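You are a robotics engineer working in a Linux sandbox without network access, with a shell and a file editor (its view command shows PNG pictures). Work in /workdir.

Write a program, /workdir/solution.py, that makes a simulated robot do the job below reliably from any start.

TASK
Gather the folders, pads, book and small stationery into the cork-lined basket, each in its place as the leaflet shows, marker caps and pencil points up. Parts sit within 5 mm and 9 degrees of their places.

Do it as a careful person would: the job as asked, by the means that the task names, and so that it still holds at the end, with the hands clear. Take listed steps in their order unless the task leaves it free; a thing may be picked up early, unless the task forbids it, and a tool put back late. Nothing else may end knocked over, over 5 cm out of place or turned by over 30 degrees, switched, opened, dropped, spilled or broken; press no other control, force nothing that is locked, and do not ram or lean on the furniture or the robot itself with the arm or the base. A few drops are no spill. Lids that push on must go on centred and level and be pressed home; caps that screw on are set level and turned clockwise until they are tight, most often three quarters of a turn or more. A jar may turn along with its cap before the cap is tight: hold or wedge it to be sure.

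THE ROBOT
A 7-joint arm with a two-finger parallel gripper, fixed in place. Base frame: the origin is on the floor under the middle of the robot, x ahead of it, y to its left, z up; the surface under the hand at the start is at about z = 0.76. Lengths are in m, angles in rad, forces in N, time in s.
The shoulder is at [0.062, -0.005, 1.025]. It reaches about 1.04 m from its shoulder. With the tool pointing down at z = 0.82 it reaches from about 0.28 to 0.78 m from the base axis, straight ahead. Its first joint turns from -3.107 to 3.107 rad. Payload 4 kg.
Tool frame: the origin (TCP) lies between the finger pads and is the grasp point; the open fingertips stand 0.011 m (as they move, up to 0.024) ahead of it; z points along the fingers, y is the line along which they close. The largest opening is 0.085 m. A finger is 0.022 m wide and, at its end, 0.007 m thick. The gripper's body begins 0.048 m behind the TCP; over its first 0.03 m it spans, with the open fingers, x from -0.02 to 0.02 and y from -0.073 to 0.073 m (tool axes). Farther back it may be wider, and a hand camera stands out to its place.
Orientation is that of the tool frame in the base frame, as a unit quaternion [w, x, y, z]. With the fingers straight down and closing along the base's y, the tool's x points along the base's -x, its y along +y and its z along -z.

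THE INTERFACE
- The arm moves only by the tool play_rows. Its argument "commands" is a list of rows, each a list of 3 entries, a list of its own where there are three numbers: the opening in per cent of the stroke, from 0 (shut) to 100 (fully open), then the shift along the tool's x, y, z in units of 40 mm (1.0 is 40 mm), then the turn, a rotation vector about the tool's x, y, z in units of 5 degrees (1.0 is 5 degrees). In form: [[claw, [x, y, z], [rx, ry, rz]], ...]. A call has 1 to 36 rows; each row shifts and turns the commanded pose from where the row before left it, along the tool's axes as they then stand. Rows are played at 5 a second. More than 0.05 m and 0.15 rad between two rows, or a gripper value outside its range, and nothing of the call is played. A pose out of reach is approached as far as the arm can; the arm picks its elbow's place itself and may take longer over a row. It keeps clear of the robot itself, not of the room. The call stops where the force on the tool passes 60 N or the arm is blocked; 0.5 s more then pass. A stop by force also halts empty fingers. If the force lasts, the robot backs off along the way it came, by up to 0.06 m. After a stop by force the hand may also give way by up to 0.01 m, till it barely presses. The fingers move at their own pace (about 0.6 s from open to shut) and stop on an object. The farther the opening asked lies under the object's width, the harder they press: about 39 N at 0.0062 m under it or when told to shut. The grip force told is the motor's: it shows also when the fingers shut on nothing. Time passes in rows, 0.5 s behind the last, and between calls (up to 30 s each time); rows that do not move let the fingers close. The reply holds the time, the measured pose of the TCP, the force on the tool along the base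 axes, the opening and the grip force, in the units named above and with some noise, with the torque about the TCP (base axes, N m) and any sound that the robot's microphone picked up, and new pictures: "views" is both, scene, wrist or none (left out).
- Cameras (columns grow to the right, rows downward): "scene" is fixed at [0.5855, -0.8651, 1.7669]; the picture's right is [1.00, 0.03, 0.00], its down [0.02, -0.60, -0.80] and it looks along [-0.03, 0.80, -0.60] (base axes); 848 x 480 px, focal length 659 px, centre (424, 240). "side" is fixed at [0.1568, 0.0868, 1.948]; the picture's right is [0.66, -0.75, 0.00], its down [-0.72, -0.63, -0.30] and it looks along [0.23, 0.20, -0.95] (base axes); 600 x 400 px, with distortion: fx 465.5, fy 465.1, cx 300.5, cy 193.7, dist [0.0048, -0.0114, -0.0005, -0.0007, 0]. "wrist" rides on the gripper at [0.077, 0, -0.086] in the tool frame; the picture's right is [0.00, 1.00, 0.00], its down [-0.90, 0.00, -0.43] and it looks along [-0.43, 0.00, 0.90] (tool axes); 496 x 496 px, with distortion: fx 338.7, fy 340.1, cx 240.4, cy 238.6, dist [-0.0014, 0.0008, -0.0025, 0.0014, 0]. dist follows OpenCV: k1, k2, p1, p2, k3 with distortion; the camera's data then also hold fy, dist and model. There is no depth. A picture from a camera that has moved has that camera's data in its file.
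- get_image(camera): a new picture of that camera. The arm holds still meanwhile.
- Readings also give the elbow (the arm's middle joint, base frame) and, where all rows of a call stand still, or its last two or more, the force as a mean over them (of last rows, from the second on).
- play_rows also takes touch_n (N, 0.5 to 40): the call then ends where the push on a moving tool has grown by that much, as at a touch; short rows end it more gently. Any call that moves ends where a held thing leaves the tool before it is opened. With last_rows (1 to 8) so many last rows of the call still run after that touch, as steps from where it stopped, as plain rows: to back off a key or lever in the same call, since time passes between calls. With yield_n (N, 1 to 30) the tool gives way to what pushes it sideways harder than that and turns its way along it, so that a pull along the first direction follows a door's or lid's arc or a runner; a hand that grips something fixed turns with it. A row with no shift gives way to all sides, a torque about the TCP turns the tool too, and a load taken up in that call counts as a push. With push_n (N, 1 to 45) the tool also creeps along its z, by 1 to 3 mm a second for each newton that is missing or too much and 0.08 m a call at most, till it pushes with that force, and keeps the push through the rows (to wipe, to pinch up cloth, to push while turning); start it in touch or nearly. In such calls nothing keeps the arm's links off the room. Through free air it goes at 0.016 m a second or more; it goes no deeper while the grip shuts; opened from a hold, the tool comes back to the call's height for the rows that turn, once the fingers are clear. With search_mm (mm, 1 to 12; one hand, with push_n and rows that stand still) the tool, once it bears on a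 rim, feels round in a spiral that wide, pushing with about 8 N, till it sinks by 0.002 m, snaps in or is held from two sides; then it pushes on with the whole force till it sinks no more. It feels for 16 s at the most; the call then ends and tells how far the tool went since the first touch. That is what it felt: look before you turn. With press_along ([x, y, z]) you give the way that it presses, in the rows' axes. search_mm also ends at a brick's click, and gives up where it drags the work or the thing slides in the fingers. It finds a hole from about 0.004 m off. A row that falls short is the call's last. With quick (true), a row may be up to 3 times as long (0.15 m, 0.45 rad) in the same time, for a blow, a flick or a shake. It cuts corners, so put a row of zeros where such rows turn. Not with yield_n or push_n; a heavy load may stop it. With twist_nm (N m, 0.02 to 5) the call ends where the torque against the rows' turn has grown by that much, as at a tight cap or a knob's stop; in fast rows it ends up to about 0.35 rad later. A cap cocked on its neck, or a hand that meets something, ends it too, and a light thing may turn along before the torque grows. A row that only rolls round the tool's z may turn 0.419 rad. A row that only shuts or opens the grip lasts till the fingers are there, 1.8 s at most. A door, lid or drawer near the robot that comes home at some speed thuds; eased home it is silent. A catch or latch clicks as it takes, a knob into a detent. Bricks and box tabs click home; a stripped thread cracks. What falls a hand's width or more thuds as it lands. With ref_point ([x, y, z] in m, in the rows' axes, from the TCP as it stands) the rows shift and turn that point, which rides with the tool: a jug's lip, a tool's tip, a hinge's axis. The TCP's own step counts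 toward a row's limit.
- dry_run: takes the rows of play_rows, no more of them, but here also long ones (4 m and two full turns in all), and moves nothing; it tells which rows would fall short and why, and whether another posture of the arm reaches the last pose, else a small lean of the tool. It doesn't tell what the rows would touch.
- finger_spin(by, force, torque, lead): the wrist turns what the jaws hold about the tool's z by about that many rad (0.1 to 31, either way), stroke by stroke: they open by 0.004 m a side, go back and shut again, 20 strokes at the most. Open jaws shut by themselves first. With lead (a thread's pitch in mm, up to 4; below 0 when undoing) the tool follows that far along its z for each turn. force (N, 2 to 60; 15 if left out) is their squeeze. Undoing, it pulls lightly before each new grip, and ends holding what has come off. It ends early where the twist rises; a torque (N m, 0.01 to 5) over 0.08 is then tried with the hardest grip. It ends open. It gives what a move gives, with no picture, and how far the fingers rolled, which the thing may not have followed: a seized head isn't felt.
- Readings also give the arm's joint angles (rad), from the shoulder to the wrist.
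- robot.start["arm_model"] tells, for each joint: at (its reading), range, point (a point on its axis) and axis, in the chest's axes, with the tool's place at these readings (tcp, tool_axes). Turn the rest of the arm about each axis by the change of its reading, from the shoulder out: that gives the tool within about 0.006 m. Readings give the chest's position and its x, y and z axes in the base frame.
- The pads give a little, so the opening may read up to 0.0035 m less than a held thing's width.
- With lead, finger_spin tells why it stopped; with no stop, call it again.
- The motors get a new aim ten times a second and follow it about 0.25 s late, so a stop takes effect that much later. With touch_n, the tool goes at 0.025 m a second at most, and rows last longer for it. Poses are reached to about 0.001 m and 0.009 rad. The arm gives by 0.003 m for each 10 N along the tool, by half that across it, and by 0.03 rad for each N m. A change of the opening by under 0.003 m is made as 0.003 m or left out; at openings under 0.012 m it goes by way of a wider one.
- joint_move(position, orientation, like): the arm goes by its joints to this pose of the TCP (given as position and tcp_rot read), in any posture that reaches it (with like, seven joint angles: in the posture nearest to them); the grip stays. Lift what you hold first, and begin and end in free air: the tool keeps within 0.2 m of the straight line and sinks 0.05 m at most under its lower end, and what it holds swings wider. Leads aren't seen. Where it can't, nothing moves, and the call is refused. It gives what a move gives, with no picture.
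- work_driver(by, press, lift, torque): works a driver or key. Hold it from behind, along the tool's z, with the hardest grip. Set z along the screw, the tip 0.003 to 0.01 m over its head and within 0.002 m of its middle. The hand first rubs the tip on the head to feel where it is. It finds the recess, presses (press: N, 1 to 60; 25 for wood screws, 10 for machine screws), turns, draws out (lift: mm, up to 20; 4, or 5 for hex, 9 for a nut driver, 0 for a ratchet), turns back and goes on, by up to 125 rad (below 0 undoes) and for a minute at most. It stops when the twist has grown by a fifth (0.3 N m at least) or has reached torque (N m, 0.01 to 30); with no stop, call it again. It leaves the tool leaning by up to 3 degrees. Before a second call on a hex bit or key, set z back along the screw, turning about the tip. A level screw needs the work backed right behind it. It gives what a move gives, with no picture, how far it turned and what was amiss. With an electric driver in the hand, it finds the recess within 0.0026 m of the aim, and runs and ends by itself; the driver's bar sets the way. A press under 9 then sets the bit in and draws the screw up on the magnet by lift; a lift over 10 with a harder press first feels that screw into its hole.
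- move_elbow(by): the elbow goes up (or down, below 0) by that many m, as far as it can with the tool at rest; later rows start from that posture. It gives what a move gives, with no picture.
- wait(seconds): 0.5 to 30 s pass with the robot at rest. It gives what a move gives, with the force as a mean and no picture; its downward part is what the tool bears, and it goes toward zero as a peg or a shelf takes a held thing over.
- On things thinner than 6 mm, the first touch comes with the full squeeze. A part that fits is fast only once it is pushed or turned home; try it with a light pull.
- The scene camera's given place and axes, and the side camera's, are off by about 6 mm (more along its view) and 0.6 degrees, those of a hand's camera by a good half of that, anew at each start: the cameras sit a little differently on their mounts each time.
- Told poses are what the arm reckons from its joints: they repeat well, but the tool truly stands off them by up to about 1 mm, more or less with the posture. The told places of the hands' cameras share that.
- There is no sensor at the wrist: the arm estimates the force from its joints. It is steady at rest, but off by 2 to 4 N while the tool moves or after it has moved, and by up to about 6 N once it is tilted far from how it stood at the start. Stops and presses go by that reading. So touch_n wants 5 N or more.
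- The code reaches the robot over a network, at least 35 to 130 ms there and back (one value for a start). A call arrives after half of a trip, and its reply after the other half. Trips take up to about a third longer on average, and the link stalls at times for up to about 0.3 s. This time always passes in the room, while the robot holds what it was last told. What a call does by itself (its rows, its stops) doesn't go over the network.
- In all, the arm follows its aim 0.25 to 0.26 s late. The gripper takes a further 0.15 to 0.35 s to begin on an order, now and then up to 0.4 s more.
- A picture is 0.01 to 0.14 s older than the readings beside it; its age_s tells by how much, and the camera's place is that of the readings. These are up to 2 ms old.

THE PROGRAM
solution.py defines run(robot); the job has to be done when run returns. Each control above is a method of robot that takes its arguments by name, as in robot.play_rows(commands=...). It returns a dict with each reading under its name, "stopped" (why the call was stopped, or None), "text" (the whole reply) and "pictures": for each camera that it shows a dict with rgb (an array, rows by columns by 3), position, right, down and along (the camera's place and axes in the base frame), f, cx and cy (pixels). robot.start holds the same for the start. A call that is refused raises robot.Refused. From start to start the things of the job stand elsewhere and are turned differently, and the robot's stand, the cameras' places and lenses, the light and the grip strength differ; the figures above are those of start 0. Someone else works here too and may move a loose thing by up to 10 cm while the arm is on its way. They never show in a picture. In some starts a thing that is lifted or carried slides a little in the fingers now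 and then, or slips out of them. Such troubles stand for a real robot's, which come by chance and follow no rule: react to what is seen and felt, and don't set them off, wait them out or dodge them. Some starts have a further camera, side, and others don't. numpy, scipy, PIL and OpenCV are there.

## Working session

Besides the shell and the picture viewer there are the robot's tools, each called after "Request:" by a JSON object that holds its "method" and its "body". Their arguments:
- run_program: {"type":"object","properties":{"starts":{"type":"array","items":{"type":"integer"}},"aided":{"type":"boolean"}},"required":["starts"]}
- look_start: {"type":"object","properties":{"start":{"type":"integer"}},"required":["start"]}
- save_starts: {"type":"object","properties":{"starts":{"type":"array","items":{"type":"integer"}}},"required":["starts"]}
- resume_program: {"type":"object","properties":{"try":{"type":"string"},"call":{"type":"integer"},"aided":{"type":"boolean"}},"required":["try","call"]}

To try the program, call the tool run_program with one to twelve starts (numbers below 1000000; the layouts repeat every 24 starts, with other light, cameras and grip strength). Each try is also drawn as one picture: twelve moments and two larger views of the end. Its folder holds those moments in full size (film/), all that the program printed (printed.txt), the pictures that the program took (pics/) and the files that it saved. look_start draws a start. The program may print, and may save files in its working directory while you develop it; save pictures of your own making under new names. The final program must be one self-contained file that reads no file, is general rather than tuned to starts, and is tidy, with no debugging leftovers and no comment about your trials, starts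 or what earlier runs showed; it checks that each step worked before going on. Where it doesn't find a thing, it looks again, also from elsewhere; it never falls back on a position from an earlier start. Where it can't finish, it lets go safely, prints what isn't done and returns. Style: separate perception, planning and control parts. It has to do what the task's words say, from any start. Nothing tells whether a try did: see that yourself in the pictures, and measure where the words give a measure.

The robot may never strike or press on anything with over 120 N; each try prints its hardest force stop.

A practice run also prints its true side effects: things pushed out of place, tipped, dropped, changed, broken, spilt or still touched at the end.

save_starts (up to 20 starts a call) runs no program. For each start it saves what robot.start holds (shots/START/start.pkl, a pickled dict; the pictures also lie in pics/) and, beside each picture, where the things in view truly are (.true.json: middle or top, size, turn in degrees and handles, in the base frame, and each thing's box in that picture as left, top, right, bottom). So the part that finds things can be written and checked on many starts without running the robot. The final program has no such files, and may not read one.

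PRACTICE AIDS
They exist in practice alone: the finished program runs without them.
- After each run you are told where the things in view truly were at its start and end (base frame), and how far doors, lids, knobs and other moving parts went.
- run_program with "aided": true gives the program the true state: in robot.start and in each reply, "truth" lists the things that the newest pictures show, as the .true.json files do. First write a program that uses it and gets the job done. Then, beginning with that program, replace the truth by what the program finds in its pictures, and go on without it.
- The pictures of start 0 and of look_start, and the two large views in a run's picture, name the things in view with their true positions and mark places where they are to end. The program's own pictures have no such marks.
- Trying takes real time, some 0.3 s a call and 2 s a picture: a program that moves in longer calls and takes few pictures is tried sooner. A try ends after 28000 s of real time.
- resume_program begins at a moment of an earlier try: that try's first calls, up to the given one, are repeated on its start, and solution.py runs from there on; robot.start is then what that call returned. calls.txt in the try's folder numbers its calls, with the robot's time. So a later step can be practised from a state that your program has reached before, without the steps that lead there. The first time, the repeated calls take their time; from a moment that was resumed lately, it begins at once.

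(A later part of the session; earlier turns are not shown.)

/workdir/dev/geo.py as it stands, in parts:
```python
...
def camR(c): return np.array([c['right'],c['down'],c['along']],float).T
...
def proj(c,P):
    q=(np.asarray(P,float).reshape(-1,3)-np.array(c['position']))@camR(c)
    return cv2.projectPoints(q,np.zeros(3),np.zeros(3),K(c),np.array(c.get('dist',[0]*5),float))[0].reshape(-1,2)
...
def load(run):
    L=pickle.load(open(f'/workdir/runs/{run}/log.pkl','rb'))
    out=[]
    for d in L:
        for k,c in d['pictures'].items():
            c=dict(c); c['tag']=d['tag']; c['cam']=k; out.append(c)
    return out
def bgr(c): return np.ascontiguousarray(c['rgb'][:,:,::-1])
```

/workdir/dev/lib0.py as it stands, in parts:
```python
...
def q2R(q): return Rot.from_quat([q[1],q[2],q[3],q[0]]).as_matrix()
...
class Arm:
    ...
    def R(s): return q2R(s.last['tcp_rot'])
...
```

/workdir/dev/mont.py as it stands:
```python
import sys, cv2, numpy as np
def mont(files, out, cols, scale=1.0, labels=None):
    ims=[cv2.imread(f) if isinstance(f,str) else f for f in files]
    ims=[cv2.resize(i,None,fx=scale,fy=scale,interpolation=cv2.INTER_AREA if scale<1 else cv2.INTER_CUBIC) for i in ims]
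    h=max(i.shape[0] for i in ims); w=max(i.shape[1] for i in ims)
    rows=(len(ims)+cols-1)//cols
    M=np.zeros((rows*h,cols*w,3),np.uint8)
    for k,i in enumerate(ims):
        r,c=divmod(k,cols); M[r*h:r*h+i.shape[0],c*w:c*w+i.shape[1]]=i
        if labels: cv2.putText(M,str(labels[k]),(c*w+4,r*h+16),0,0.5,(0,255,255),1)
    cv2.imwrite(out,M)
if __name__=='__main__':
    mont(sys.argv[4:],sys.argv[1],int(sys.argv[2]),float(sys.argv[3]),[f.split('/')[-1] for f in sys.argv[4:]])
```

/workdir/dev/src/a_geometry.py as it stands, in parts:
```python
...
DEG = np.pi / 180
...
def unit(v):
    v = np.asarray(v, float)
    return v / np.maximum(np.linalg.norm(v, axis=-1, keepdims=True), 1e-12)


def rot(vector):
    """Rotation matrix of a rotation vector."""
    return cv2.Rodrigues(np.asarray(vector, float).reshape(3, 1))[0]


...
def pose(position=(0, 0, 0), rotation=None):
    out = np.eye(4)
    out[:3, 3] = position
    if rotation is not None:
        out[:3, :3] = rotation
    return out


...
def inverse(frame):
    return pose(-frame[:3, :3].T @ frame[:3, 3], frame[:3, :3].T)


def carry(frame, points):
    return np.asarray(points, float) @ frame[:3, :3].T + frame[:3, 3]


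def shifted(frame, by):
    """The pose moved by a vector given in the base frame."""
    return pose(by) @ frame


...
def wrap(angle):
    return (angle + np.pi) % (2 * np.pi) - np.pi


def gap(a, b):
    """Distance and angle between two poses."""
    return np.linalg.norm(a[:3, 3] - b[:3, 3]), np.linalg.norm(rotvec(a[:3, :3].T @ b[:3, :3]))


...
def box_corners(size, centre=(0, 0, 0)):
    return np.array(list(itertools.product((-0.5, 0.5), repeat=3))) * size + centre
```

```bash
cd /workdir; grep -v '^grip' runs/005_start4/out.txt | cut -c1-190 | sed -n '3,23p;35,70p'
```

```text
row (0, 0, 0) (0, 0, 0) 1 [ 5.004e+02 -4.000e-01  9.509e+02] [ 0.11 -0.34 -0.34] [-0.3, 0.1, -0.4] [-0.009, 0.4, -0.005, 1.676, 0.0, 1.061, -0.002] 10.3
row (0, 0, 0) (0, 0, 0) 1 [ 5.004e+02 -4.000e-01  9.509e+02] [ 0.11 -0.34 -0.34] [-0.3, 0.1, -0.3] [-0.009, 0.4, -0.005, 1.676, 0.0, 1.061, -0.002] 11.1
row (1, 0, 0) (0, 0, 0) 1 [5.019e+02 2.000e-01 9.509e+02] [ 0.11 -0.34 -0.34] [0.6, 0.5, 0.5] [-0.007, 0.403, -0.005, 1.67, 0.0, 1.063, -0.003] 11.9
row (1, 0, 0) (0, 0, 0) 1 [ 5.028e+02 -5.000e-01  9.508e+02] [ 0.11 -0.34 -0.34] [0.3, 0.2, -0.8] [-0.009, 0.405, -0.005, 1.669, 0.0, 1.065, -0.002] 12.7
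row (1, 0, 0) (0, 0, 0) 1 [5.040e+02 2.000e-01 9.508e+02] [ 0.11 -0.23 -0.34] [0.7, 0.1, -1.9] [-0.007, 0.408, -0.005, 1.663, 0.0, 1.066, -0.003] 13.6
row (1, 0, 0) (0, 0, 0) 1 [ 5.048e+02 -2.000e-01  9.506e+02] [ 0.11 -0.34 -0.34] [0.4, -0.6, -1.3] [-0.009, 0.41, -0.005, 1.662, 0.0, 1.066, -0.002] 14.4
row (-1, 0, 0) (0, 0, 0) 1 [504.   -0.  950.6] [ 0.11 -0.34 -0.34] [0.3, 0.1, -0.7] [-0.007, 0.408, -0.005, 1.663, 0.0, 1.065, -0.003] 15.2
row (-1, 0, 0) (0, 0, 0) 1 [ 5.026e+02 -2.000e-01  9.506e+02] [ 0.11 -0.34 -0.34] [1.9, 0.9, -0.8] [-0.009, 0.405, -0.005, 1.669, 0.0, 1.063, -0.002] 16.2
row (-1, 0, 0) (0, 0, 0) 1 [5.018e+02 1.000e-01 9.510e+02] [ 0.11 -0.34 -0.34] [1.2, 0.6, -0.6] [-0.007, 0.403, -0.005, 1.672, 0.0, 1.063, -0.003] 17.0
row (-1, 0, 0) (0, 0, 0) 1 [5.009e+02 6.000e-01 9.508e+02] [ 0.11 -0.34 -0.34] [1.4, -0.2, -1.1] [-0.007, 0.401, -0.005, 1.674, 0.0, 1.061, -0.003] 17.8
row (0, 1, 0) (0, 0, 0) 1 [ 5.005e+02 -6.000e-01  9.509e+02] [ 0.11 -0.34 -0.34] [1.1, -0.1, -1.3] [-0.009, 0.4, -0.005, 1.676, 0.0, 1.061, -0.002] 18.6
row (0, 1, 0) (0, 0, 0) 1 [501.2  -1.9 950.9] [ 0.11 -0.34 -0.34] [0.9, 0.0, -1.0] [-0.012, 0.401, -0.005, 1.674, 0.0, 1.063, 0.002] 19.4
row (0, 1, 0) (0, 0, 0) 1 [500.5  -2.7 950.9] [ 0.11 -0.34 -0.34] [1.0, -0.5, -1.1] [-0.014, 0.4, -0.003, 1.676, 0.0, 1.061, 0.003] 20.3
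row (0, -1, 0) (0, 0, 0) 1 [501.2  -1.7 951.1] [ 0.11 -0.34 -0.34] [0.4, -0.5, -1.5] [-0.012, 0.401, -0.005, 1.674, 0.0, 1.063, 0.002] 21.1
row (0, -1, 0) (0, 0, 0) 1 [ 5.009e+02 -6.000e-01  9.510e+02] [ 0.11 -0.34 -0.34] [0.5, 0.2, -1.8] [-0.01, 0.401, -0.005, 1.674, 0.0, 1.061, -0.002] 21.9
row (0, -1, 0) (0, 0, 0) 1 [5.004e+02 7.000e-01 9.504e+02] [ 0.11 -0.34 -0.34] [0.8, 0.3, -0.2] [-0.007, 0.4, -0.005, 1.676, 0.0, 1.061, -0.005] 22.7
row (0, 0, 5) (0, 0, 0) 1 [ 5.005e+02 -5.000e-01  9.455e+02] [ 0.11 -0.23 -0.34] [-0.3, 0.5, -0.1] [-0.009, 0.407, -0.005, 1.684, 0.0, 1.047, -0.002] 23.5
row (0, 0, 5) (0, 0, 0) 1 [501.1  -0.  940.4] [ 0.11 -0.34 -0.34] [1.2, -0.7, 0.1] [-0.009, 0.414, -0.005, 1.691, 0.0, 1.031, -0.002] 24.4
row (0, 0, 5) (0, 0, 0) 1 [5.002e+02 2.000e-01 9.354e+02] [ 0.11 -0.23 -0.34] [1.7, -0.3, -0.2] [-0.007, 0.419, -0.005, 1.702, 0.0, 1.016, -0.003] 25.2
row (0, 0, -5) (0, 0, 0) 1 [5.007e+02 2.000e-01 9.408e+02] [ 0.11 -0.34 -0.34] [-0.2, 0.3, -1.4] [-0.007, 0.412, -0.005, 1.693, 0.0, 1.031, -0.003] 26.0
row (0, 0, -5) (0, 0, 0) 1 [5.001e+02 4.000e-01 9.456e+02] [ 0.11 -0.34 -0.34] [0.7, -0.1, -2.1] [-0.007, 0.407, -0.005, 1.686, 0.0, 1.045, -0.003] 26.8
go [ 0.3549 -0.2896  0.8903] err [ 0.8  0.1 -0.7] [ 0.07 -0.02 -0.13] None [0.7, 0.8, -2.0] [-0.531, 0.524, 0.026, 1.77, 0.349, 1.021, 0.939] 82.6
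go [ 0.3554 -0.2893  0.94  ] err [0.3 0.1 0.4] [ 0.03 -0.11  0.01] None [0.8, 1.8, -1.3] [-0.538, 0.449, 0.017, 1.7, 0.33, 1.157, 0.988] 84.8
go [ 0.33 -0.4   1.2 ] err [ 1.3  0.7 -0.1] [-0.16  0.2   0.13] None [0.4, 0.6, -1.0] [-0.822, 0.463, 0.337, 0.77, -0.152, 1.927, 0.173] 87.8
time: 88.7
position: [0.3314, -0.3993, 1.1999]
tcp_rot: [0.003, 0.901, -0.433, -0.002]
wrist_force: [0.9, -0.7, -1.0]
moment: [0.17, -0.09, 0.11]
joint angles: [-0.82, 0.463, 0.335, 0.77, -0.15, 1.927, 0.175]
elbow: [0.1848, -0.143, 1.4]
out of reach, approached as far as the arm can: row 1
chest position: [-0.0002, 0.0, 1.0249]
chest axes: [[1.0, 0.0, 0.0], [0.0, 1.0, 0.0], [0.0, 0.0, 1.0]]
go [ 0.33 -0.4   1.2 ] err [ 0.1 -0.6 -0.1] [-0.09 -0.11 -0.08] None [-1.0, 1.2, -1.5] [-0.576, 0.017, 0.328, 1.497, 0.138, 1.094, -0.278] 90.4
go [ 0.33 -0.4   1.2 ] err [0.1 1.  0.1] [ 0.07  0.34 -0.12] None [0.7, 1.3, -1.1] [-0.574, 0.019, 0.326, 1.491, 0.143, 1.107, -0.283] 92.9
go [ 0.33 -0.4   1.2 ] err [-0.2 -0.2  0.9] [-0.12 -0.25  0.17] None [0.1, 0.5, -1.2] [-0.59, 0.014, 0.319, 1.497, 0.133, 1.093, 1.302] 97.3
go [ 0.33 -0.4   1.2 ] err [-0.2 -0.4 -0.5] [ 0.18  0.12 -0.03] None [1.7, 1.2, -0.6] [-0.588, 0.021, 0.318, 1.491, 0.136, 1.103, 1.299] 99.8
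go [ 0.33 -0.4   1.2 ] err [-0.1 -0.5 -0.7] [-0.29  0.02 -0.03] None [-0.1, 1.2, -1.2] [-0.536, 0.014, 0.368, 1.503, 0.143, 1.091, -1.85] 106.5
go [ 0.33 -0.4   1.2 ] err [0.2 0.4 0.5] [ 0.19 -0.1   0.05] None [0.3, 1.1, -0.2] [-0.538, 0.016, 0.37, 1.494, 0.129, 1.1, -1.841] 109.0
jm [ 0.5328 -0.4183  0.9864] err [-0.  -0.3 -0.4] [ 0.05 -0.06 -0.16] None [0.6, -2.9, 0.7] [-1.501, 0.916, -0.513, 1.977, 1.115, -0.993, -0.086] 118.8
go [ 0.6931 -0.4526  0.8884] err [0.3 0.7 0.6] [ 0.05 -0.15  0.01] None [-1.0, -1.5, 0.3] [-1.183, 1.239, -0.497, 1.517, 0.99, -0.873, -0.063] 120.5
go [ 0.6839 -0.4361  0.8684] err [ 0.3 -0.6  1.1] [ 0.05 -0.06 -0.16] None [1.1, -2.2, 0.5] [-1.182, 1.264, -0.489, 1.573, 0.951, -0.923, 0.012] 122.4
go [ 0.6362 -0.429   0.7961] err [ 2.5 -2.2  8.1] [-0.61  0.82  0.11] None [3.3, -4.1, 11.6] [-1.197, 1.223, -0.407, 1.66, 0.958, -0.808, 0.012] 124.8
go [ 0.6583 -0.3311  0.8091] err [-4.3 -5.9 -3.9] [-0.26 -0.03  0.71] None [0.1, -10.6, 4.6] [-1.075, 1.21, -0.419, 1.866, 0.696, -0.96, 0.253] 127.2
go [ 0.6041 -0.3369  0.9052] err [ 0.6  7.5 -3.2] [ 0.67 -0.62 -0.75] None [0.2, -3.0, 1.9] [-1.197, 0.963, -0.482, 2.072, 0.707, -0.922, 0.19] 129.5
```

View /workdir/runs/005_start4/film.png

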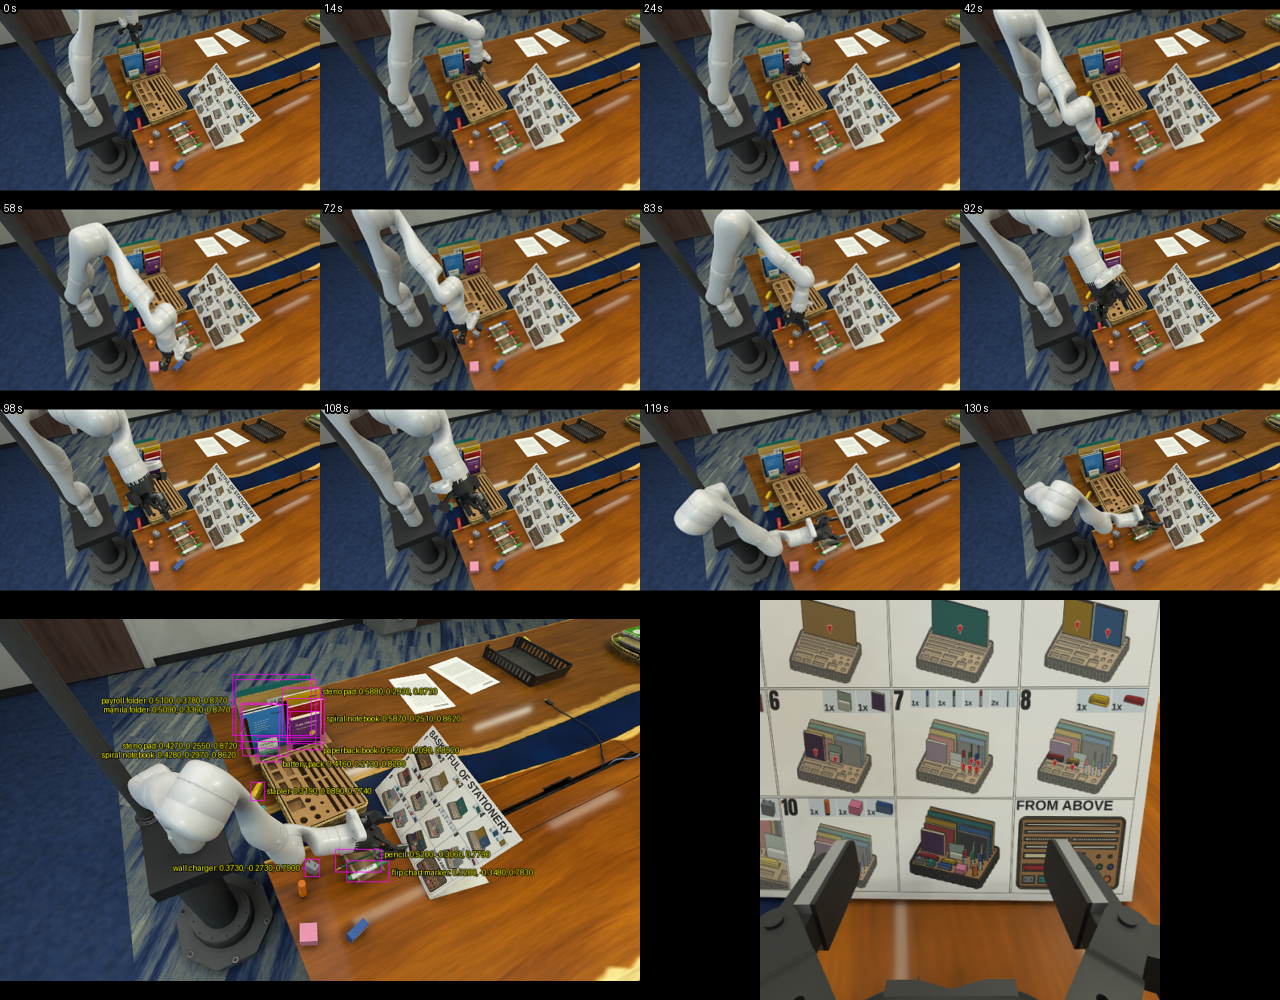

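```bash
cd /workdir; python3 - <<'E'
import sys; sys.path.insert(0,'dev')
from mont import mont
from geo import *
from lib0 import q2R
raw=pickle.load(open('runs/005_start4/log.pkl','rb'))
L=load('005_start4')
ims=[]
for d,c in zip(raw,L):
    if c['tag']=='hand':
        st=d['state'];p=np.array(st['position']);R=q2R(st['tcp_rot'])
        uv=proj(c,p+R@[0,0,-0.1])[0];x0,y0=int(uv[0]-125),max(0,int(uv[1]-135))
        im=cv2.resize(bgr(c)[y0:y0+250,x0:x0+250],None,fx=2.4,fy=2.4,interpolation=cv2.INTER_CUBIC)
        im=(255*(im/255.)**0.6).astype(np.uint8)
        for a in np.arange(-0.12,0.121,0.02):
          for z in np.arange(-0.24,0.021,0.02):
            front=abs((R.T@(np.array(c['position'])-p))[0])>0.15
            q=(proj(c,p+R@([0,a,z] if front else [a,0,z]))[0]-[x0,y0]+0.5)*2.4
            cv2.circle(im,tuple(q.astype(int)),3 if abs(a)+abs(z)<1e-6 else 1,(0,0,255) if a>1e-6 else (0,255,255),-1)
        ims.append(im);print(R.T@(np.array(c['position'])-p))
mont(ims,'dev/a.png',3)
lf=[bgr(c) for c in L if c['tag']=='leaf']
mont([cv2.resize(i[30:300,100:400],None,fx=2.5,fy=2.5,interpolation=cv2.INTER_CUBIC) for i in lf],'dev/b.png',2)
E
```

```text
[ 0.39483248  0.20662833 -0.26945593]
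[ 0.39265259  0.20987961 -0.27138025]
[-0.20535951  0.39465102 -0.26916094]
[-0.20786232  0.39294958 -0.27199936]
[ 0.20992311 -0.39423907 -0.26856117]
[ 0.2070713  -0.39329032 -0.27120615]
```

View /workdir/dev/a.png

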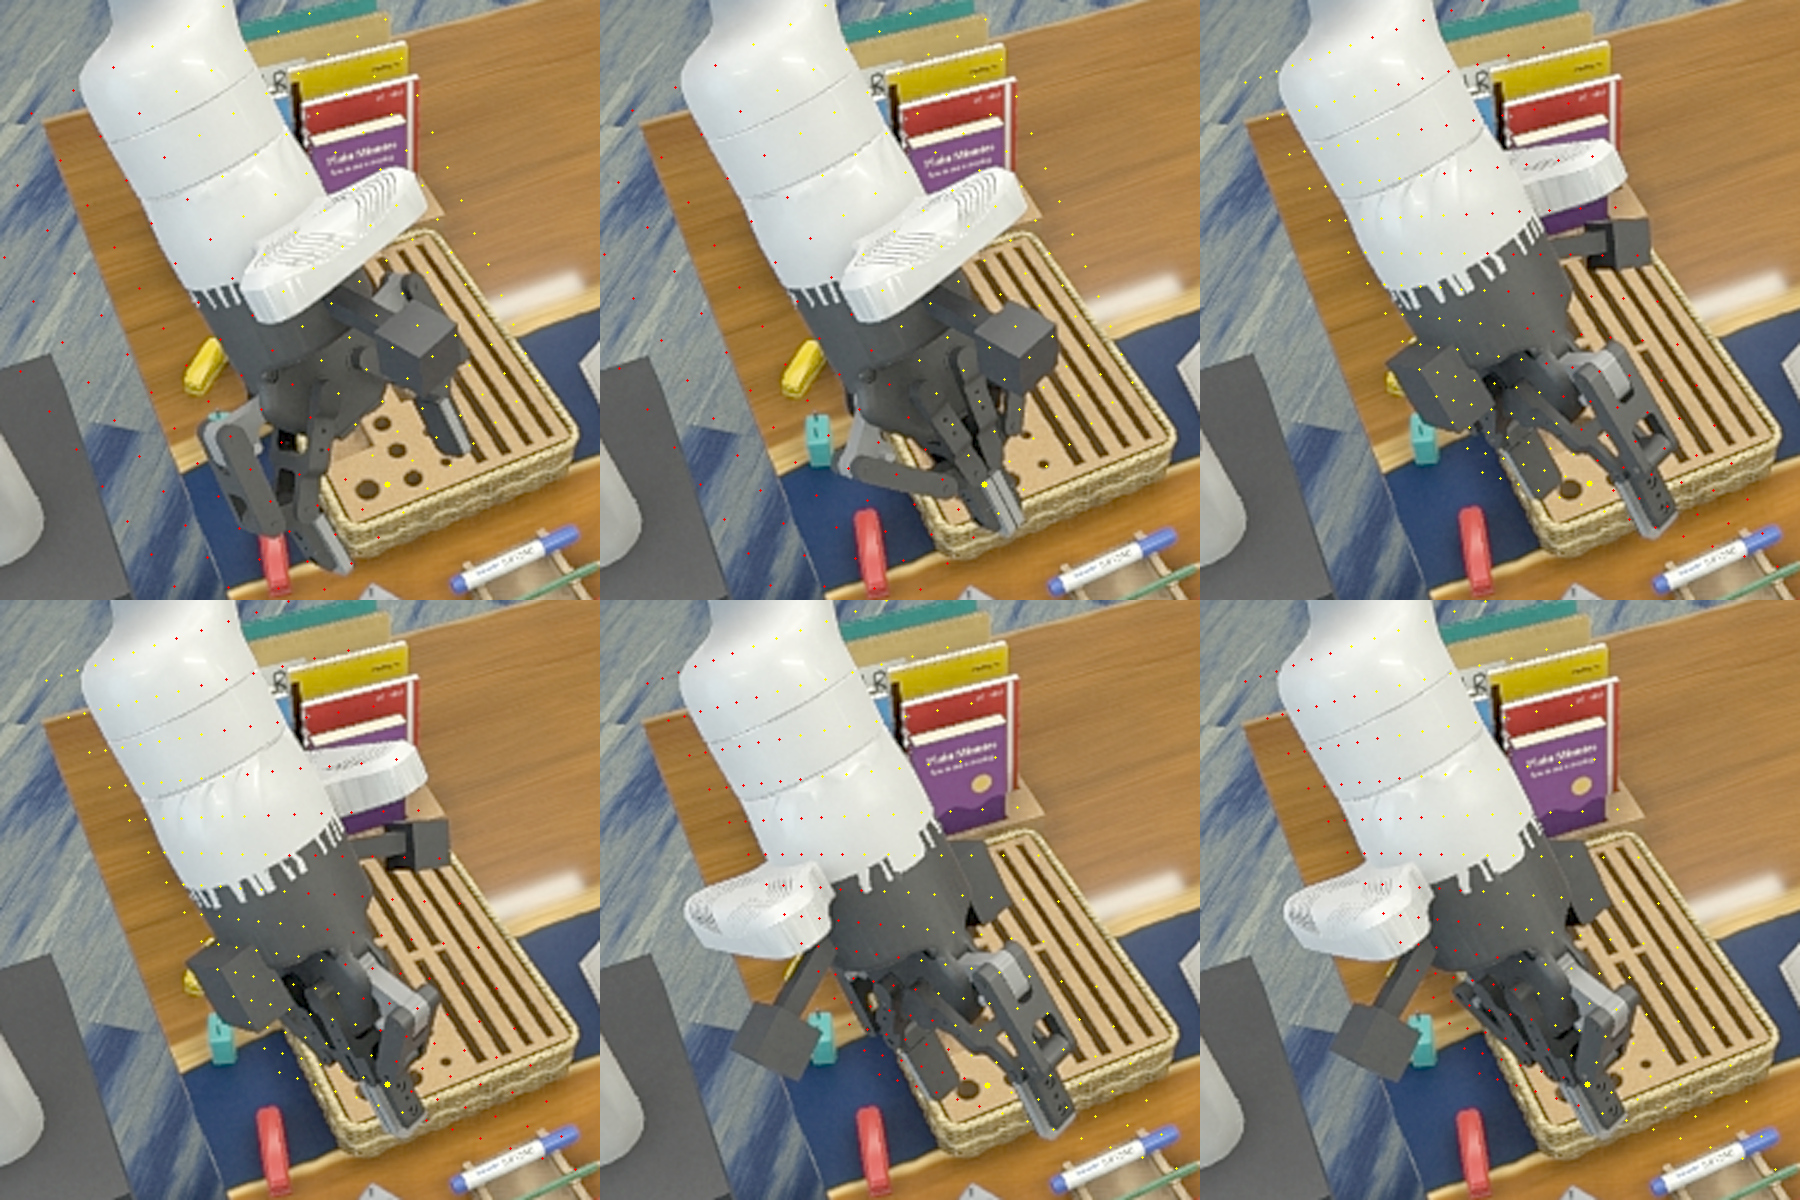

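View /workdir/dev/b.png

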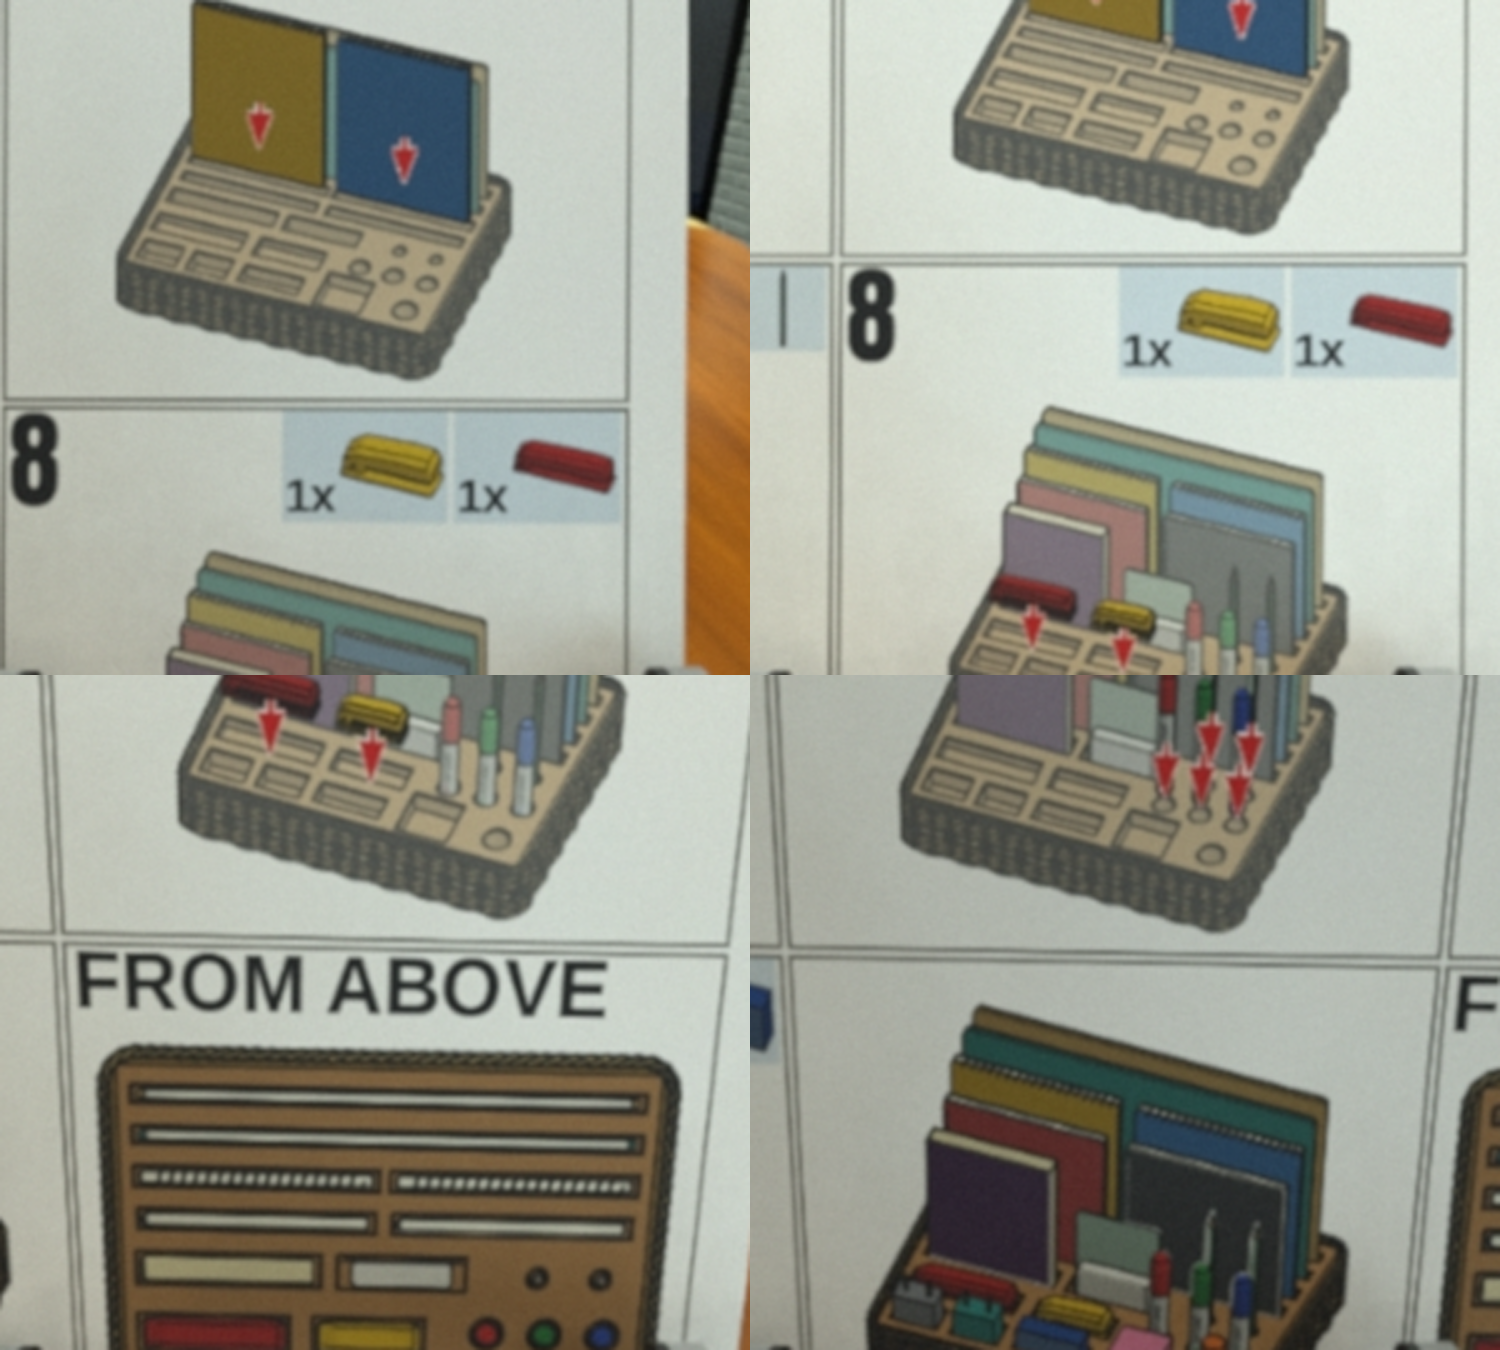

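```bash
cd /workdir
python3 - <<'E'
import sys; sys.path.insert(0,'dev')
from mont import mont
from geo import *
L=load('005_start4');M=load('004_start4')
def crop(c,P,h=70,s=3):
    u,v=proj(c,P)[0].astype(int); im=cv2.copyMakeBorder(bgr(c),h,h,h,h,cv2.BORDER_CONSTANT)[v:v+2*h,u:u+2*h]
    return cv2.resize(im,(390,390),interpolation=cv2.INTER_CUBIC)
ims=[crop(M[i],(0.306,-0.163,0.774),95) for i in (23,24,25,15)]+[crop(M[i],(0.319,0.089,0.774),70) for i in (26,27,28,11)]
ims+=[cv2.resize(bgr(L[i]),(390,390),interpolation=cv2.INTER_AREA) for i in (5,9,10,12,2,4)]
ims+=[crop(M[i],(0.415,0.211,0.815),110) for i in (34,35)]
mont(ims,'dev/a.png',4)
E
```

```text
(no output)
```

View /workdir/dev/a.png

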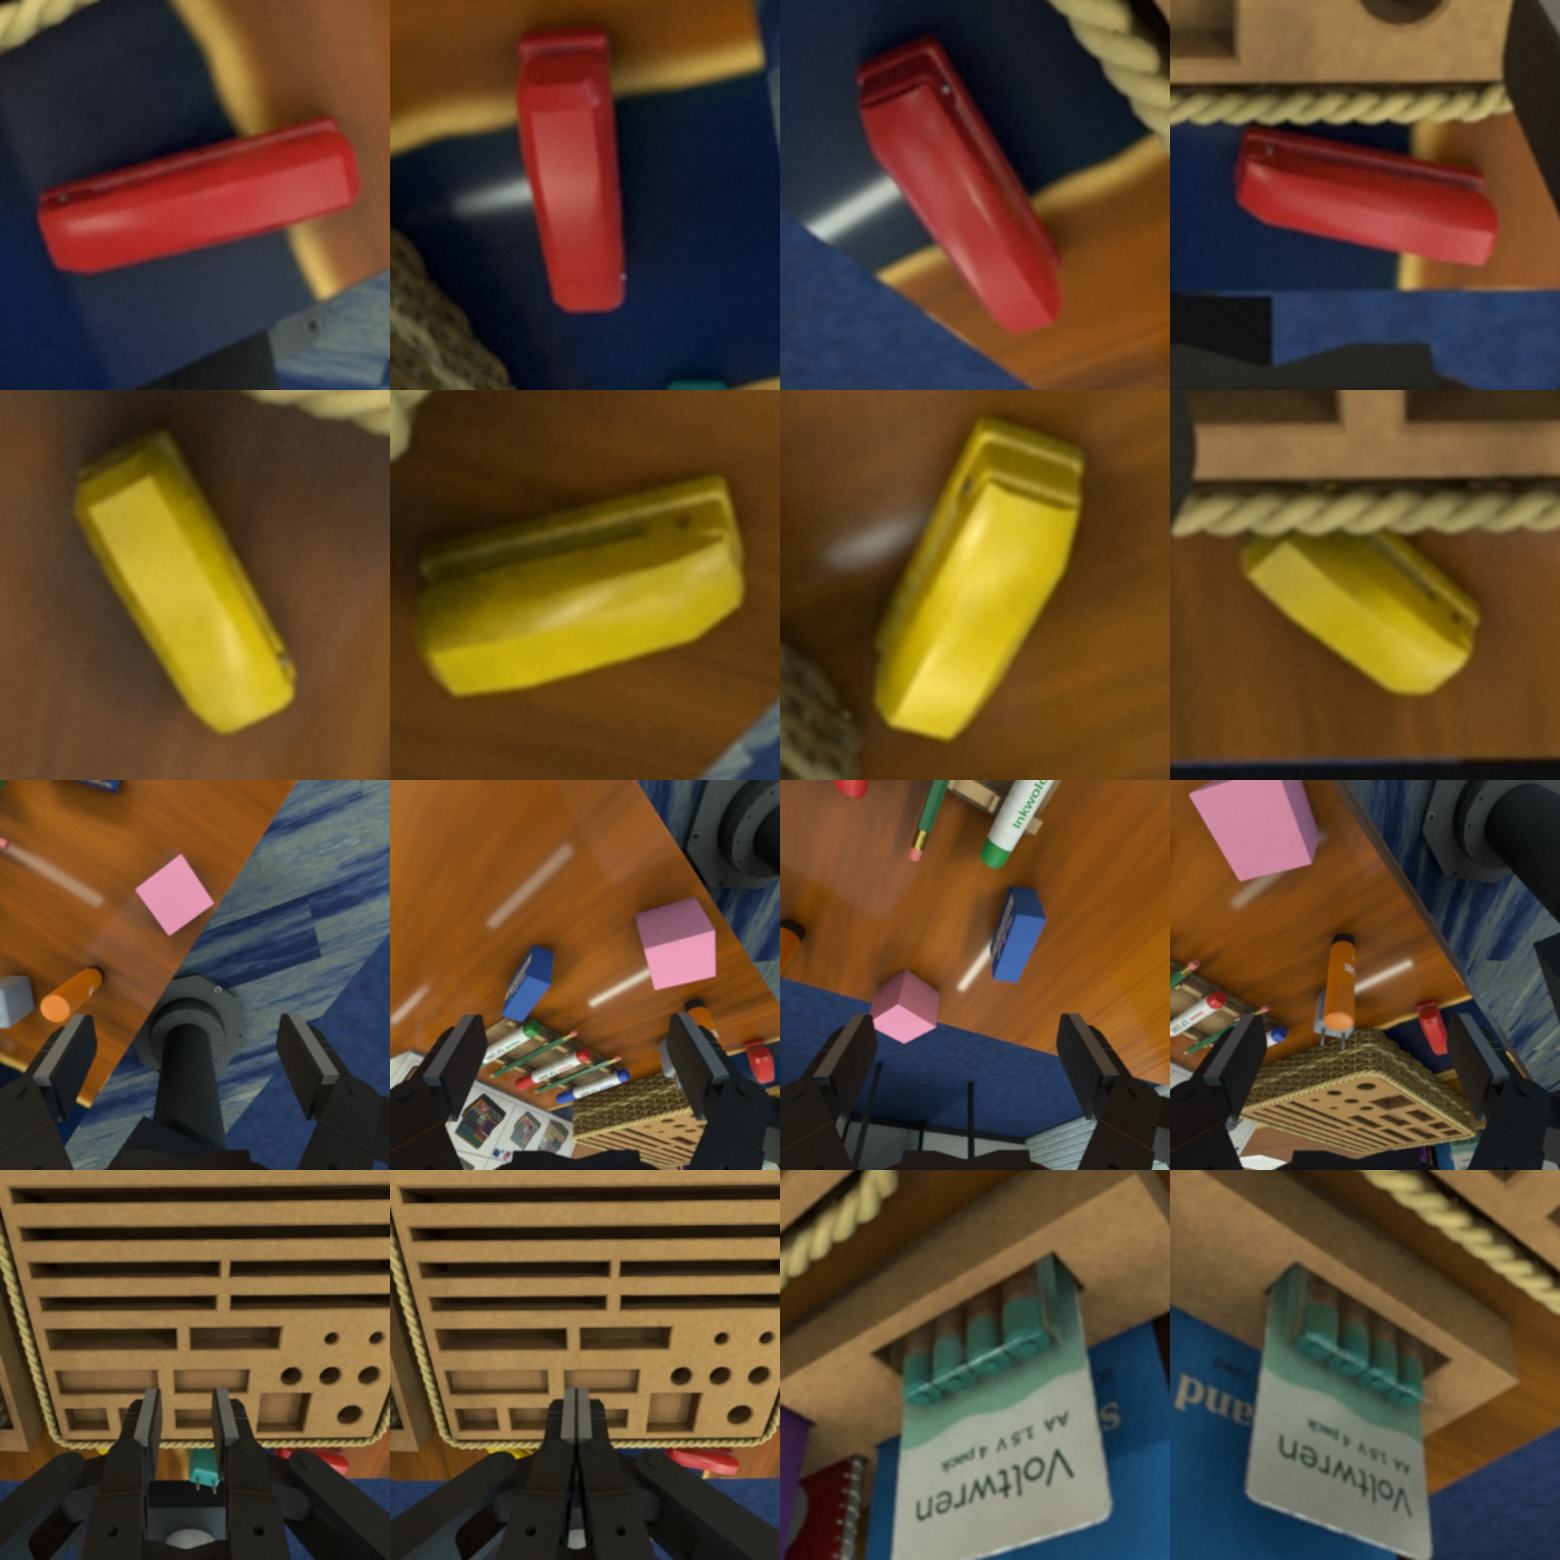

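```bash
cd /workdir; grep '^grip' runs/005_start4/out.txt | head -6; cat >> dev/src/a_geometry.py <<'E'
@dataclass
class Box:
    frame: np.ndarray
    size: np.ndarray
    name: str = ""

    @staticmethod
    def spanning(x, y, z, name=""):
        """The box between the given limits along the three axes."""
        limits = np.sort(np.array([x, y, z], float), axis=1)
        return Box(pose(limits.mean(1)), limits[:, 1] - limits[:, 0], name)

    @staticmethod
    def bar(a, b, width, thickness, name=""):
        """A bar from a to b with its ends drawn out; the width lies along x where it can."""
        a, b = np.asarray(a, float), np.asarray(b, float)
        along = unit(b - a)
        across = unit(np.cross(along, X if abs(along[0]) < 0.9 else Y))
        axes = np.array([np.cross(across, along), across, along]).T
        return Box(pose((a + b) / 2, axes), np.array([width, thickness, np.linalg.norm(b - a) + thickness]), name)

    def at(self, frame):
        return Box(frame @ self.frame, self.size, self.name)

    def grown(self, by):
        return Box(self.frame, self.size + 2 * np.asarray(by), self.name)

    def corners(self):
        return carry(self.frame, box_corners(self.size))

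    def blocks(self, eye, points):
        """Which of the points the box hides from the eye."""
        back = inverse(self.frame)
        start = carry(back, eye)
        way = carry(back, points) - start
        way[np.abs(way) < 1e-12] = 1e-12
        a, b = (-self.size / 2 - start) / way, (self.size / 2 - start) / way
        enter, leave = np.minimum(a, b).max(-1), np.maximum(a, b).min(-1)
        return (enter < leave) & (enter < 1) & (leave > 0)


def separations(frames, sizes, others, cutoff=0.04):
    """Gaps between boxes (given as frames and sizes) and other boxes, by separating axes.

    One row a box, one column for each of the others. Overlaps are negative; wide gaps read as the cutoff.
    """
    their_frames = np.array([box.frame for box in others])
    their_halves = np.array([box.size for box in others]) / 2
    halves = sizes / 2
    offset = frames[:, None, :3, 3] - their_frames[None, :, :3, 3]
    local = np.einsum("nmi,mij->nmj", offset, their_frames[:, :3, :3])
    outside = np.linalg.norm(np.maximum(np.abs(local) - their_halves, 0), axis=2)
    i, j = np.nonzero(outside - np.linalg.norm(halves, axis=1)[:, None] < cutoff)
    gaps = np.full(outside.shape, cutoff)
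    if len(i):
        mine, theirs = frames[i, :3, :3].transpose(0, 2, 1), their_frames[j, :3, :3].transpose(0, 2, 1)
        crossed = np.cross(mine[:, :, None], theirs[:, None, :]).reshape(-1, 9, 3)
        axes = unit(np.concatenate([mine, theirs, crossed], axis=1))
        apart = np.abs(axes @ offset[i, j][:, :, None])[:, :, 0]
        apart -= (np.abs(axes @ mine.transpose(0, 2, 1)) @ halves[i][:, :, None])[:, :, 0]
        apart -= (np.abs(axes @ theirs.transpose(0, 2, 1)) @ their_halves[j][:, :, None])[:, :, 0]
        apart[np.linalg.norm(axes, axis=2) < 0.5] = -np.inf
        gaps[i, j] = np.minimum(apart.max(1), cutoff)
    return gaps


E
cat > dev/src/b_robot.py <<'E'
# ======================================================================================
# The robot's shape and kinematics
# ======================================================================================

FULL_OPENING = 0.0853
CAMERA_MOUNT = pose((0.077, 0, -0.086), rot(Y * -25.46 * DEG) @ rot(Z * 90 * DEG))
TOOL_DOWN = np.diag([1.0, -1.0, -1.0])  # fingers down, the camera towards +x


def fingertip(opening):
    """How far the fingertips stand ahead of the TCP; they swing on links."""
    return np.sqrt(0.0575**2 - (opening / 2 - 0.0057) ** 2) - 0.033


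def hand_boxes(opening):
    """The gripper, its cameras and the wrist, in the tool frame."""
    tip, half = fingertip(opening), opening / 2
    swing = np.arcsin(0.037 / 0.0575) - np.arcsin((half - 0.0057) / 0.0575) - 0.12
    boxes = []
    for side in (-1, 1):
        knuckle = np.array([0, side * (half + 0.0255), tip - 0.051])
        crank = np.array([0, side * (0.0306 + 0.0317 * np.cos(swing)), -0.0835 + 0.0317 * np.sin(swing)])
        root = np.array([0, side * (half + 0.0075), tip - 0.0445])
        boxes += [
            Box.spanning((-0.011, 0.011), (side * half, side * (half + 0.0075)), (tip - 0.038, tip), "pad"),
            Box.bar((0, side * (half + 0.008), tip - 0.026), root, 0.022, 0.013, "finger"),
            Box.bar((0, side * (half + 0.011), tip - 0.040), knuckle, 0.027, 0.013, "finger"),
            Box.bar(knuckle, crank, 0.027, 0.013, "finger"),
            Box.bar((0, side * 0.0306, -0.0835), crank, 0.02, 0.014, "finger"),
            Box.bar((0, side * 0.0132, -0.0775), root, 0.039, 0.012, "finger"),
        ]
    return boxes + [
        Box.spanning((-0.031, 0.031), (-0.0425, 0.0425), (-0.11, -0.0635), "palm"),
        Box.spanning((-0.058, -0.03), (-0.021, 0.021), (-0.125, -0.075), "plug"),
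        Box.spanning((0.062, 0.105), (-0.016, 0.016), (-0.122, -0.079), "camera"),
        Box.spanning((0.03, 0.07), (-0.008, 0.008), (-0.135, -0.098), "camera"),
        Box.spanning((0.03, 0.084), (-0.05, 0.05), (-0.175, -0.136), "camera"),
        Box.spanning((-0.04, 0.04), (-0.04, 0.04), (-0.22, -0.1), "wrist"),
        Box.spanning((-0.05, 0.05), (-0.05, 0.05), (-0.355, -0.22), "wrist"),
    ]


class Kinematics:
    """The arm as turns about its joints' axes; the spare freedom keeps the elbow up."""

    LIMIT_MARGIN = 0.06
    STRAIGHTEST_ELBOW = 0.3

    def __init__(self, start):
        model = start["arm_model"]
        chest = pose(start["chest position"], np.array(start["chest axes"]).T)
        self.zero = np.array(model["at"])
        self.axes = unit(model["axis"]) @ chest[:3, :3].T
        self.points = carry(chest, model["point"])
        self.tool = chest @ pose(model["tcp"], Rotation.from_matrix(np.array(model["tool_axes"]).T).as_matrix())
        self.low, self.high = (np.array(model["range"]) + [self.LIMIT_MARGIN, -self.LIMIT_MARGIN]).T
        self.low[3] = self.STRAIGHTEST_ELBOW
        self.shoulder = self.points[1]

    def chain(self, joints):
        """The tool's pose, and a point on each joint's axis with that axis."""
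        rotation, shift = np.eye(3), np.zeros(3)
        points, axes = np.empty((7, 3)), np.empty((7, 3))
        for k, change in enumerate(joints - self.zero):
            points[k], axes[k] = rotation @ self.points[k] + shift, rotation @ self.axes[k]
            rotation = rotation @ rot(self.axes[k] * change)
            shift = points[k] - rotation @ self.points[k]
        return pose(shift, rotation) @ self.tool, points, axes

    def forward(self, joints):
        return self.chain(joints)[0]

    def solve(self, target, seed=None):
        """Joint angles for a pose, near the seed or else in the plain posture; None if out of reach."""
        joints = self._plain_posture(target) if seed is None else np.array(seed, float)
        for _ in range(40):
            tool, points, axes = self.chain(joints)
            spin = cv2.Rodrigues(target[:3, :3] @ tool[:3, :3].T)[0].ravel()
            error = np.r_[target[:3, 3] - tool[:3, 3], 0.3 * spin]
            if np.abs(error).max() < 2e-4:
                if seed is None:
                    joints[6] = wrap(joints[6])
                return joints if np.all((joints > self.low) & (joints < self.high)) else None
            jacobian = np.vstack([np.cross(axes, tool[:3, 3] - points).T, 0.3 * axes.T])
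            jacobian[:, 2] = 0
            step = jacobian.T @ np.linalg.solve(jacobian @ jacobian.T + 1e-4 * np.eye(6), error)
            joints = joints + step * min(1, 0.5 / np.abs(step).max())
        return None

    def _plain_posture(self, target):
        wrist = target[:3, 3] - 0.31 * target[:3, 2] - self.shoulder
        joints = np.array([np.arctan2(wrist[1], wrist[0]), 0.4, 0, 1.5, 0, 1.2, 0])
        tool = self.forward(joints)
        side = tool[:3, :3].T @ target[:3, 0]
        ahead = shifted(tool, np.zeros(3))
        joints[6] = np.arctan2(side[1], side[0]) * np.sign(self.chain(joints)[2][6] @ ahead[:3, 2])
        return joints

    def forearm(self, joints):
        points = self.chain(joints)[1]
        return Box.bar(points[3], points[5], 0.11, 0.11, "forearm")


E
cat > dev/build.py <<'E'
import glob,sys
src=''.join(open(f).read() for f in sorted(glob.glob('/workdir/dev/src/*.py')))
def load_all(g): exec(compile(src,'/workdir/dev/all.py','exec'),g); open('/workdir/dev/all.py','w').write(src)
if __name__=='__main__':
    extra=''.join('\n\n'+open(f).read() for f in sys.argv[1:])
    open('/workdir/solution.py','w').write(src.rstrip()+'\n'+extra)
    open('/workdir/dev/all.py','w').write(src)
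E
cat > dev/env.py <<'E'
import sys,pickle,json,time; sys.path.insert(0,'/workdir/dev')
import build; build.load_all(globals())
from geo import load,bgr,start
from mont import mont
np.set_printoptions(suppress=True,precision=4,linewidth=170)
E
cat > dev/t1.py <<'E'
from env import *
from geo import proj
from lib0 import q2R
raw=pickle.load(open('runs/005_start4/log.pkl','rb'));L=load('005_start4');ims=[]
print(CAMERA_MOUNT)
def draw(im,c,boxes,x0,y0,s):
    for b in boxes:
        P=b.corners()
        if ((P-c['position'])@c['along']).min()<0.01: continue
        q=(proj(c,P)-[x0,y0]+0.5)*s
        cv2.polylines(im,[cv2.convexHull(q.astype(np.int32))],True,(0,255,255),1)
for d,c in zip(raw,L):
    if c['tag']=='hand':
        st=d['state'];T=pose(st['position'],q2R(st['tcp_rot']))
        uv=proj(c,carry(T,[0,0,-0.1]))[0];x0,y0=int(uv[0]-100),max(0,int(uv[1]-100))
        im=cv2.resize(bgr(c)[y0:y0+200,x0:x0+200],None,fx=2.5,fy=2.5,interpolation=cv2.INTER_CUBIC);im=(255*(im/255.)**0.6).astype(np.uint8)
        draw(im,c,[b.at(T) for b in hand_boxes(st['grip_width'])],x0,y0,2.5);ims.append(im)
ims=[ims[1],ims[2],ims[3],ims[5]]
for i,w in ((0,0.0853),(2,0.027)):
    c=dict(L[i]);T=pose(c['position'],np.array([c['right'],c['down'],c['along']]).T)@inverse(CAMERA_MOUNT)
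    from m1c import cor
    c=cor(c,np.array([0.0013,-0.0007,-0.0029,0.003,0.0041,0.0043]));im=(255*(bgr(c)/255.)**0.6).astype(np.uint8)
    draw(im,c,[b.at(T) for b in hand_boxes(w)[:13]],0,0,1);ims.append(im)
mont(ims,'dev/a.png',3)
k=Kinematics(start(4))
for d in raw:
    if 'state' in d:
        st=d['state'];T=pose(st['position'],q2R(st['tcp_rot']));t=time.time();q=k.solve(T);print(gap(k.forward(np.array(st['joint angles'])),T),q,st['joint angles'],time.time()-t)
E
cat > dev/m1c.py <<'E'
from geo import *
from scipy.spatial.transform import Rotation as Rot
def cor(c,x):
    c=dict(c);R=camR(c);c['position']=np.array(c['position'])+R@x[:3];R=R@Rot.from_rotvec(x[3:6]).as_matrix()
    c['right'],c['down'],c['along']=R.T;return c
E
python3 dev/t1.py
```

```text
grip 100 0.0853 0.0 [0.7, -1.5, -2.2] 28.6
grip 60 0.0513 0.1 [0.8, -1.4, -2.1] 30.2
grip 30 0.0251 0.0 [0.7, -1.4, -2.1] 31.7
grip 10 0.0084 0.1 [0.7, -1.5, -2.2] 33.3
grip 0 0.0 22.0 [0.7, -1.4, -2.2] 34.8
grip 100 0.0853 0.0 [0.7, -1.4, -2.2] 36.8
[[ 0.     -0.9029 -0.4299  0.077 ]
 [ 1.      0.      0.      0.    ]
 [ 0.     -0.4299  0.9029 -0.086 ]
 [ 0.      0.      0.      1.    ]]
(np.float64(0.000536580774506991), np.float64(0.0008712932112518924)) [-0.8957  0.0242  0.      1.4908  0.1479  1.0914 -0.2879] [-0.576, 0.017, 0.328, 1.497, 0.138, 1.093, -0.279] 0.0015425682067871094
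(np.float64(0.0005894885813418483), np.float64(0.001975839040619565)) [-0.8896  0.0288  0.      1.4805  0.1541  1.1094 -0.2923] [-0.574, 0.019, 0.326, 1.491, 0.143, 1.107, -0.283] 0.001043081283569336
(np.float64(0.0009078506762247914), np.float64(0.003714279221329976)) [-0.9002  0.0222  0.      1.4896  0.1404  1.0924  1.2912] [-0.59, 0.016, 0.319, 1.497, 0.133, 1.094, 1.3] 0.001094818115234375
(np.float64(0.000288196343488251), np.float64(0.0014516138508168259)) [-0.8952  0.0283  0.      1.4835  0.1478  1.1025  1.285 ] [-0.588, 0.021, 0.318, 1.491, 0.136, 1.103, 1.297] 0.0011577606201171875
(np.float64(0.0011028010388634793), np.float64(0.0013965422835908578)) [-0.8914  0.024   0.      1.493   0.1559  1.0909 -1.8606] [-0.536, 0.014, 0.368, 1.503, 0.143, 1.091, -1.847] 0.0010912418365478516
(np.float64(0.00037812122321356957), np.float64(0.002281927987224363)) [-0.8964  0.0259  0.      1.4837  0.1432  1.102  -1.8539] [-0.538, 0.016, 0.37, 1.494, 0.129, 1.1, -1.841] 0.00104522705078125
```

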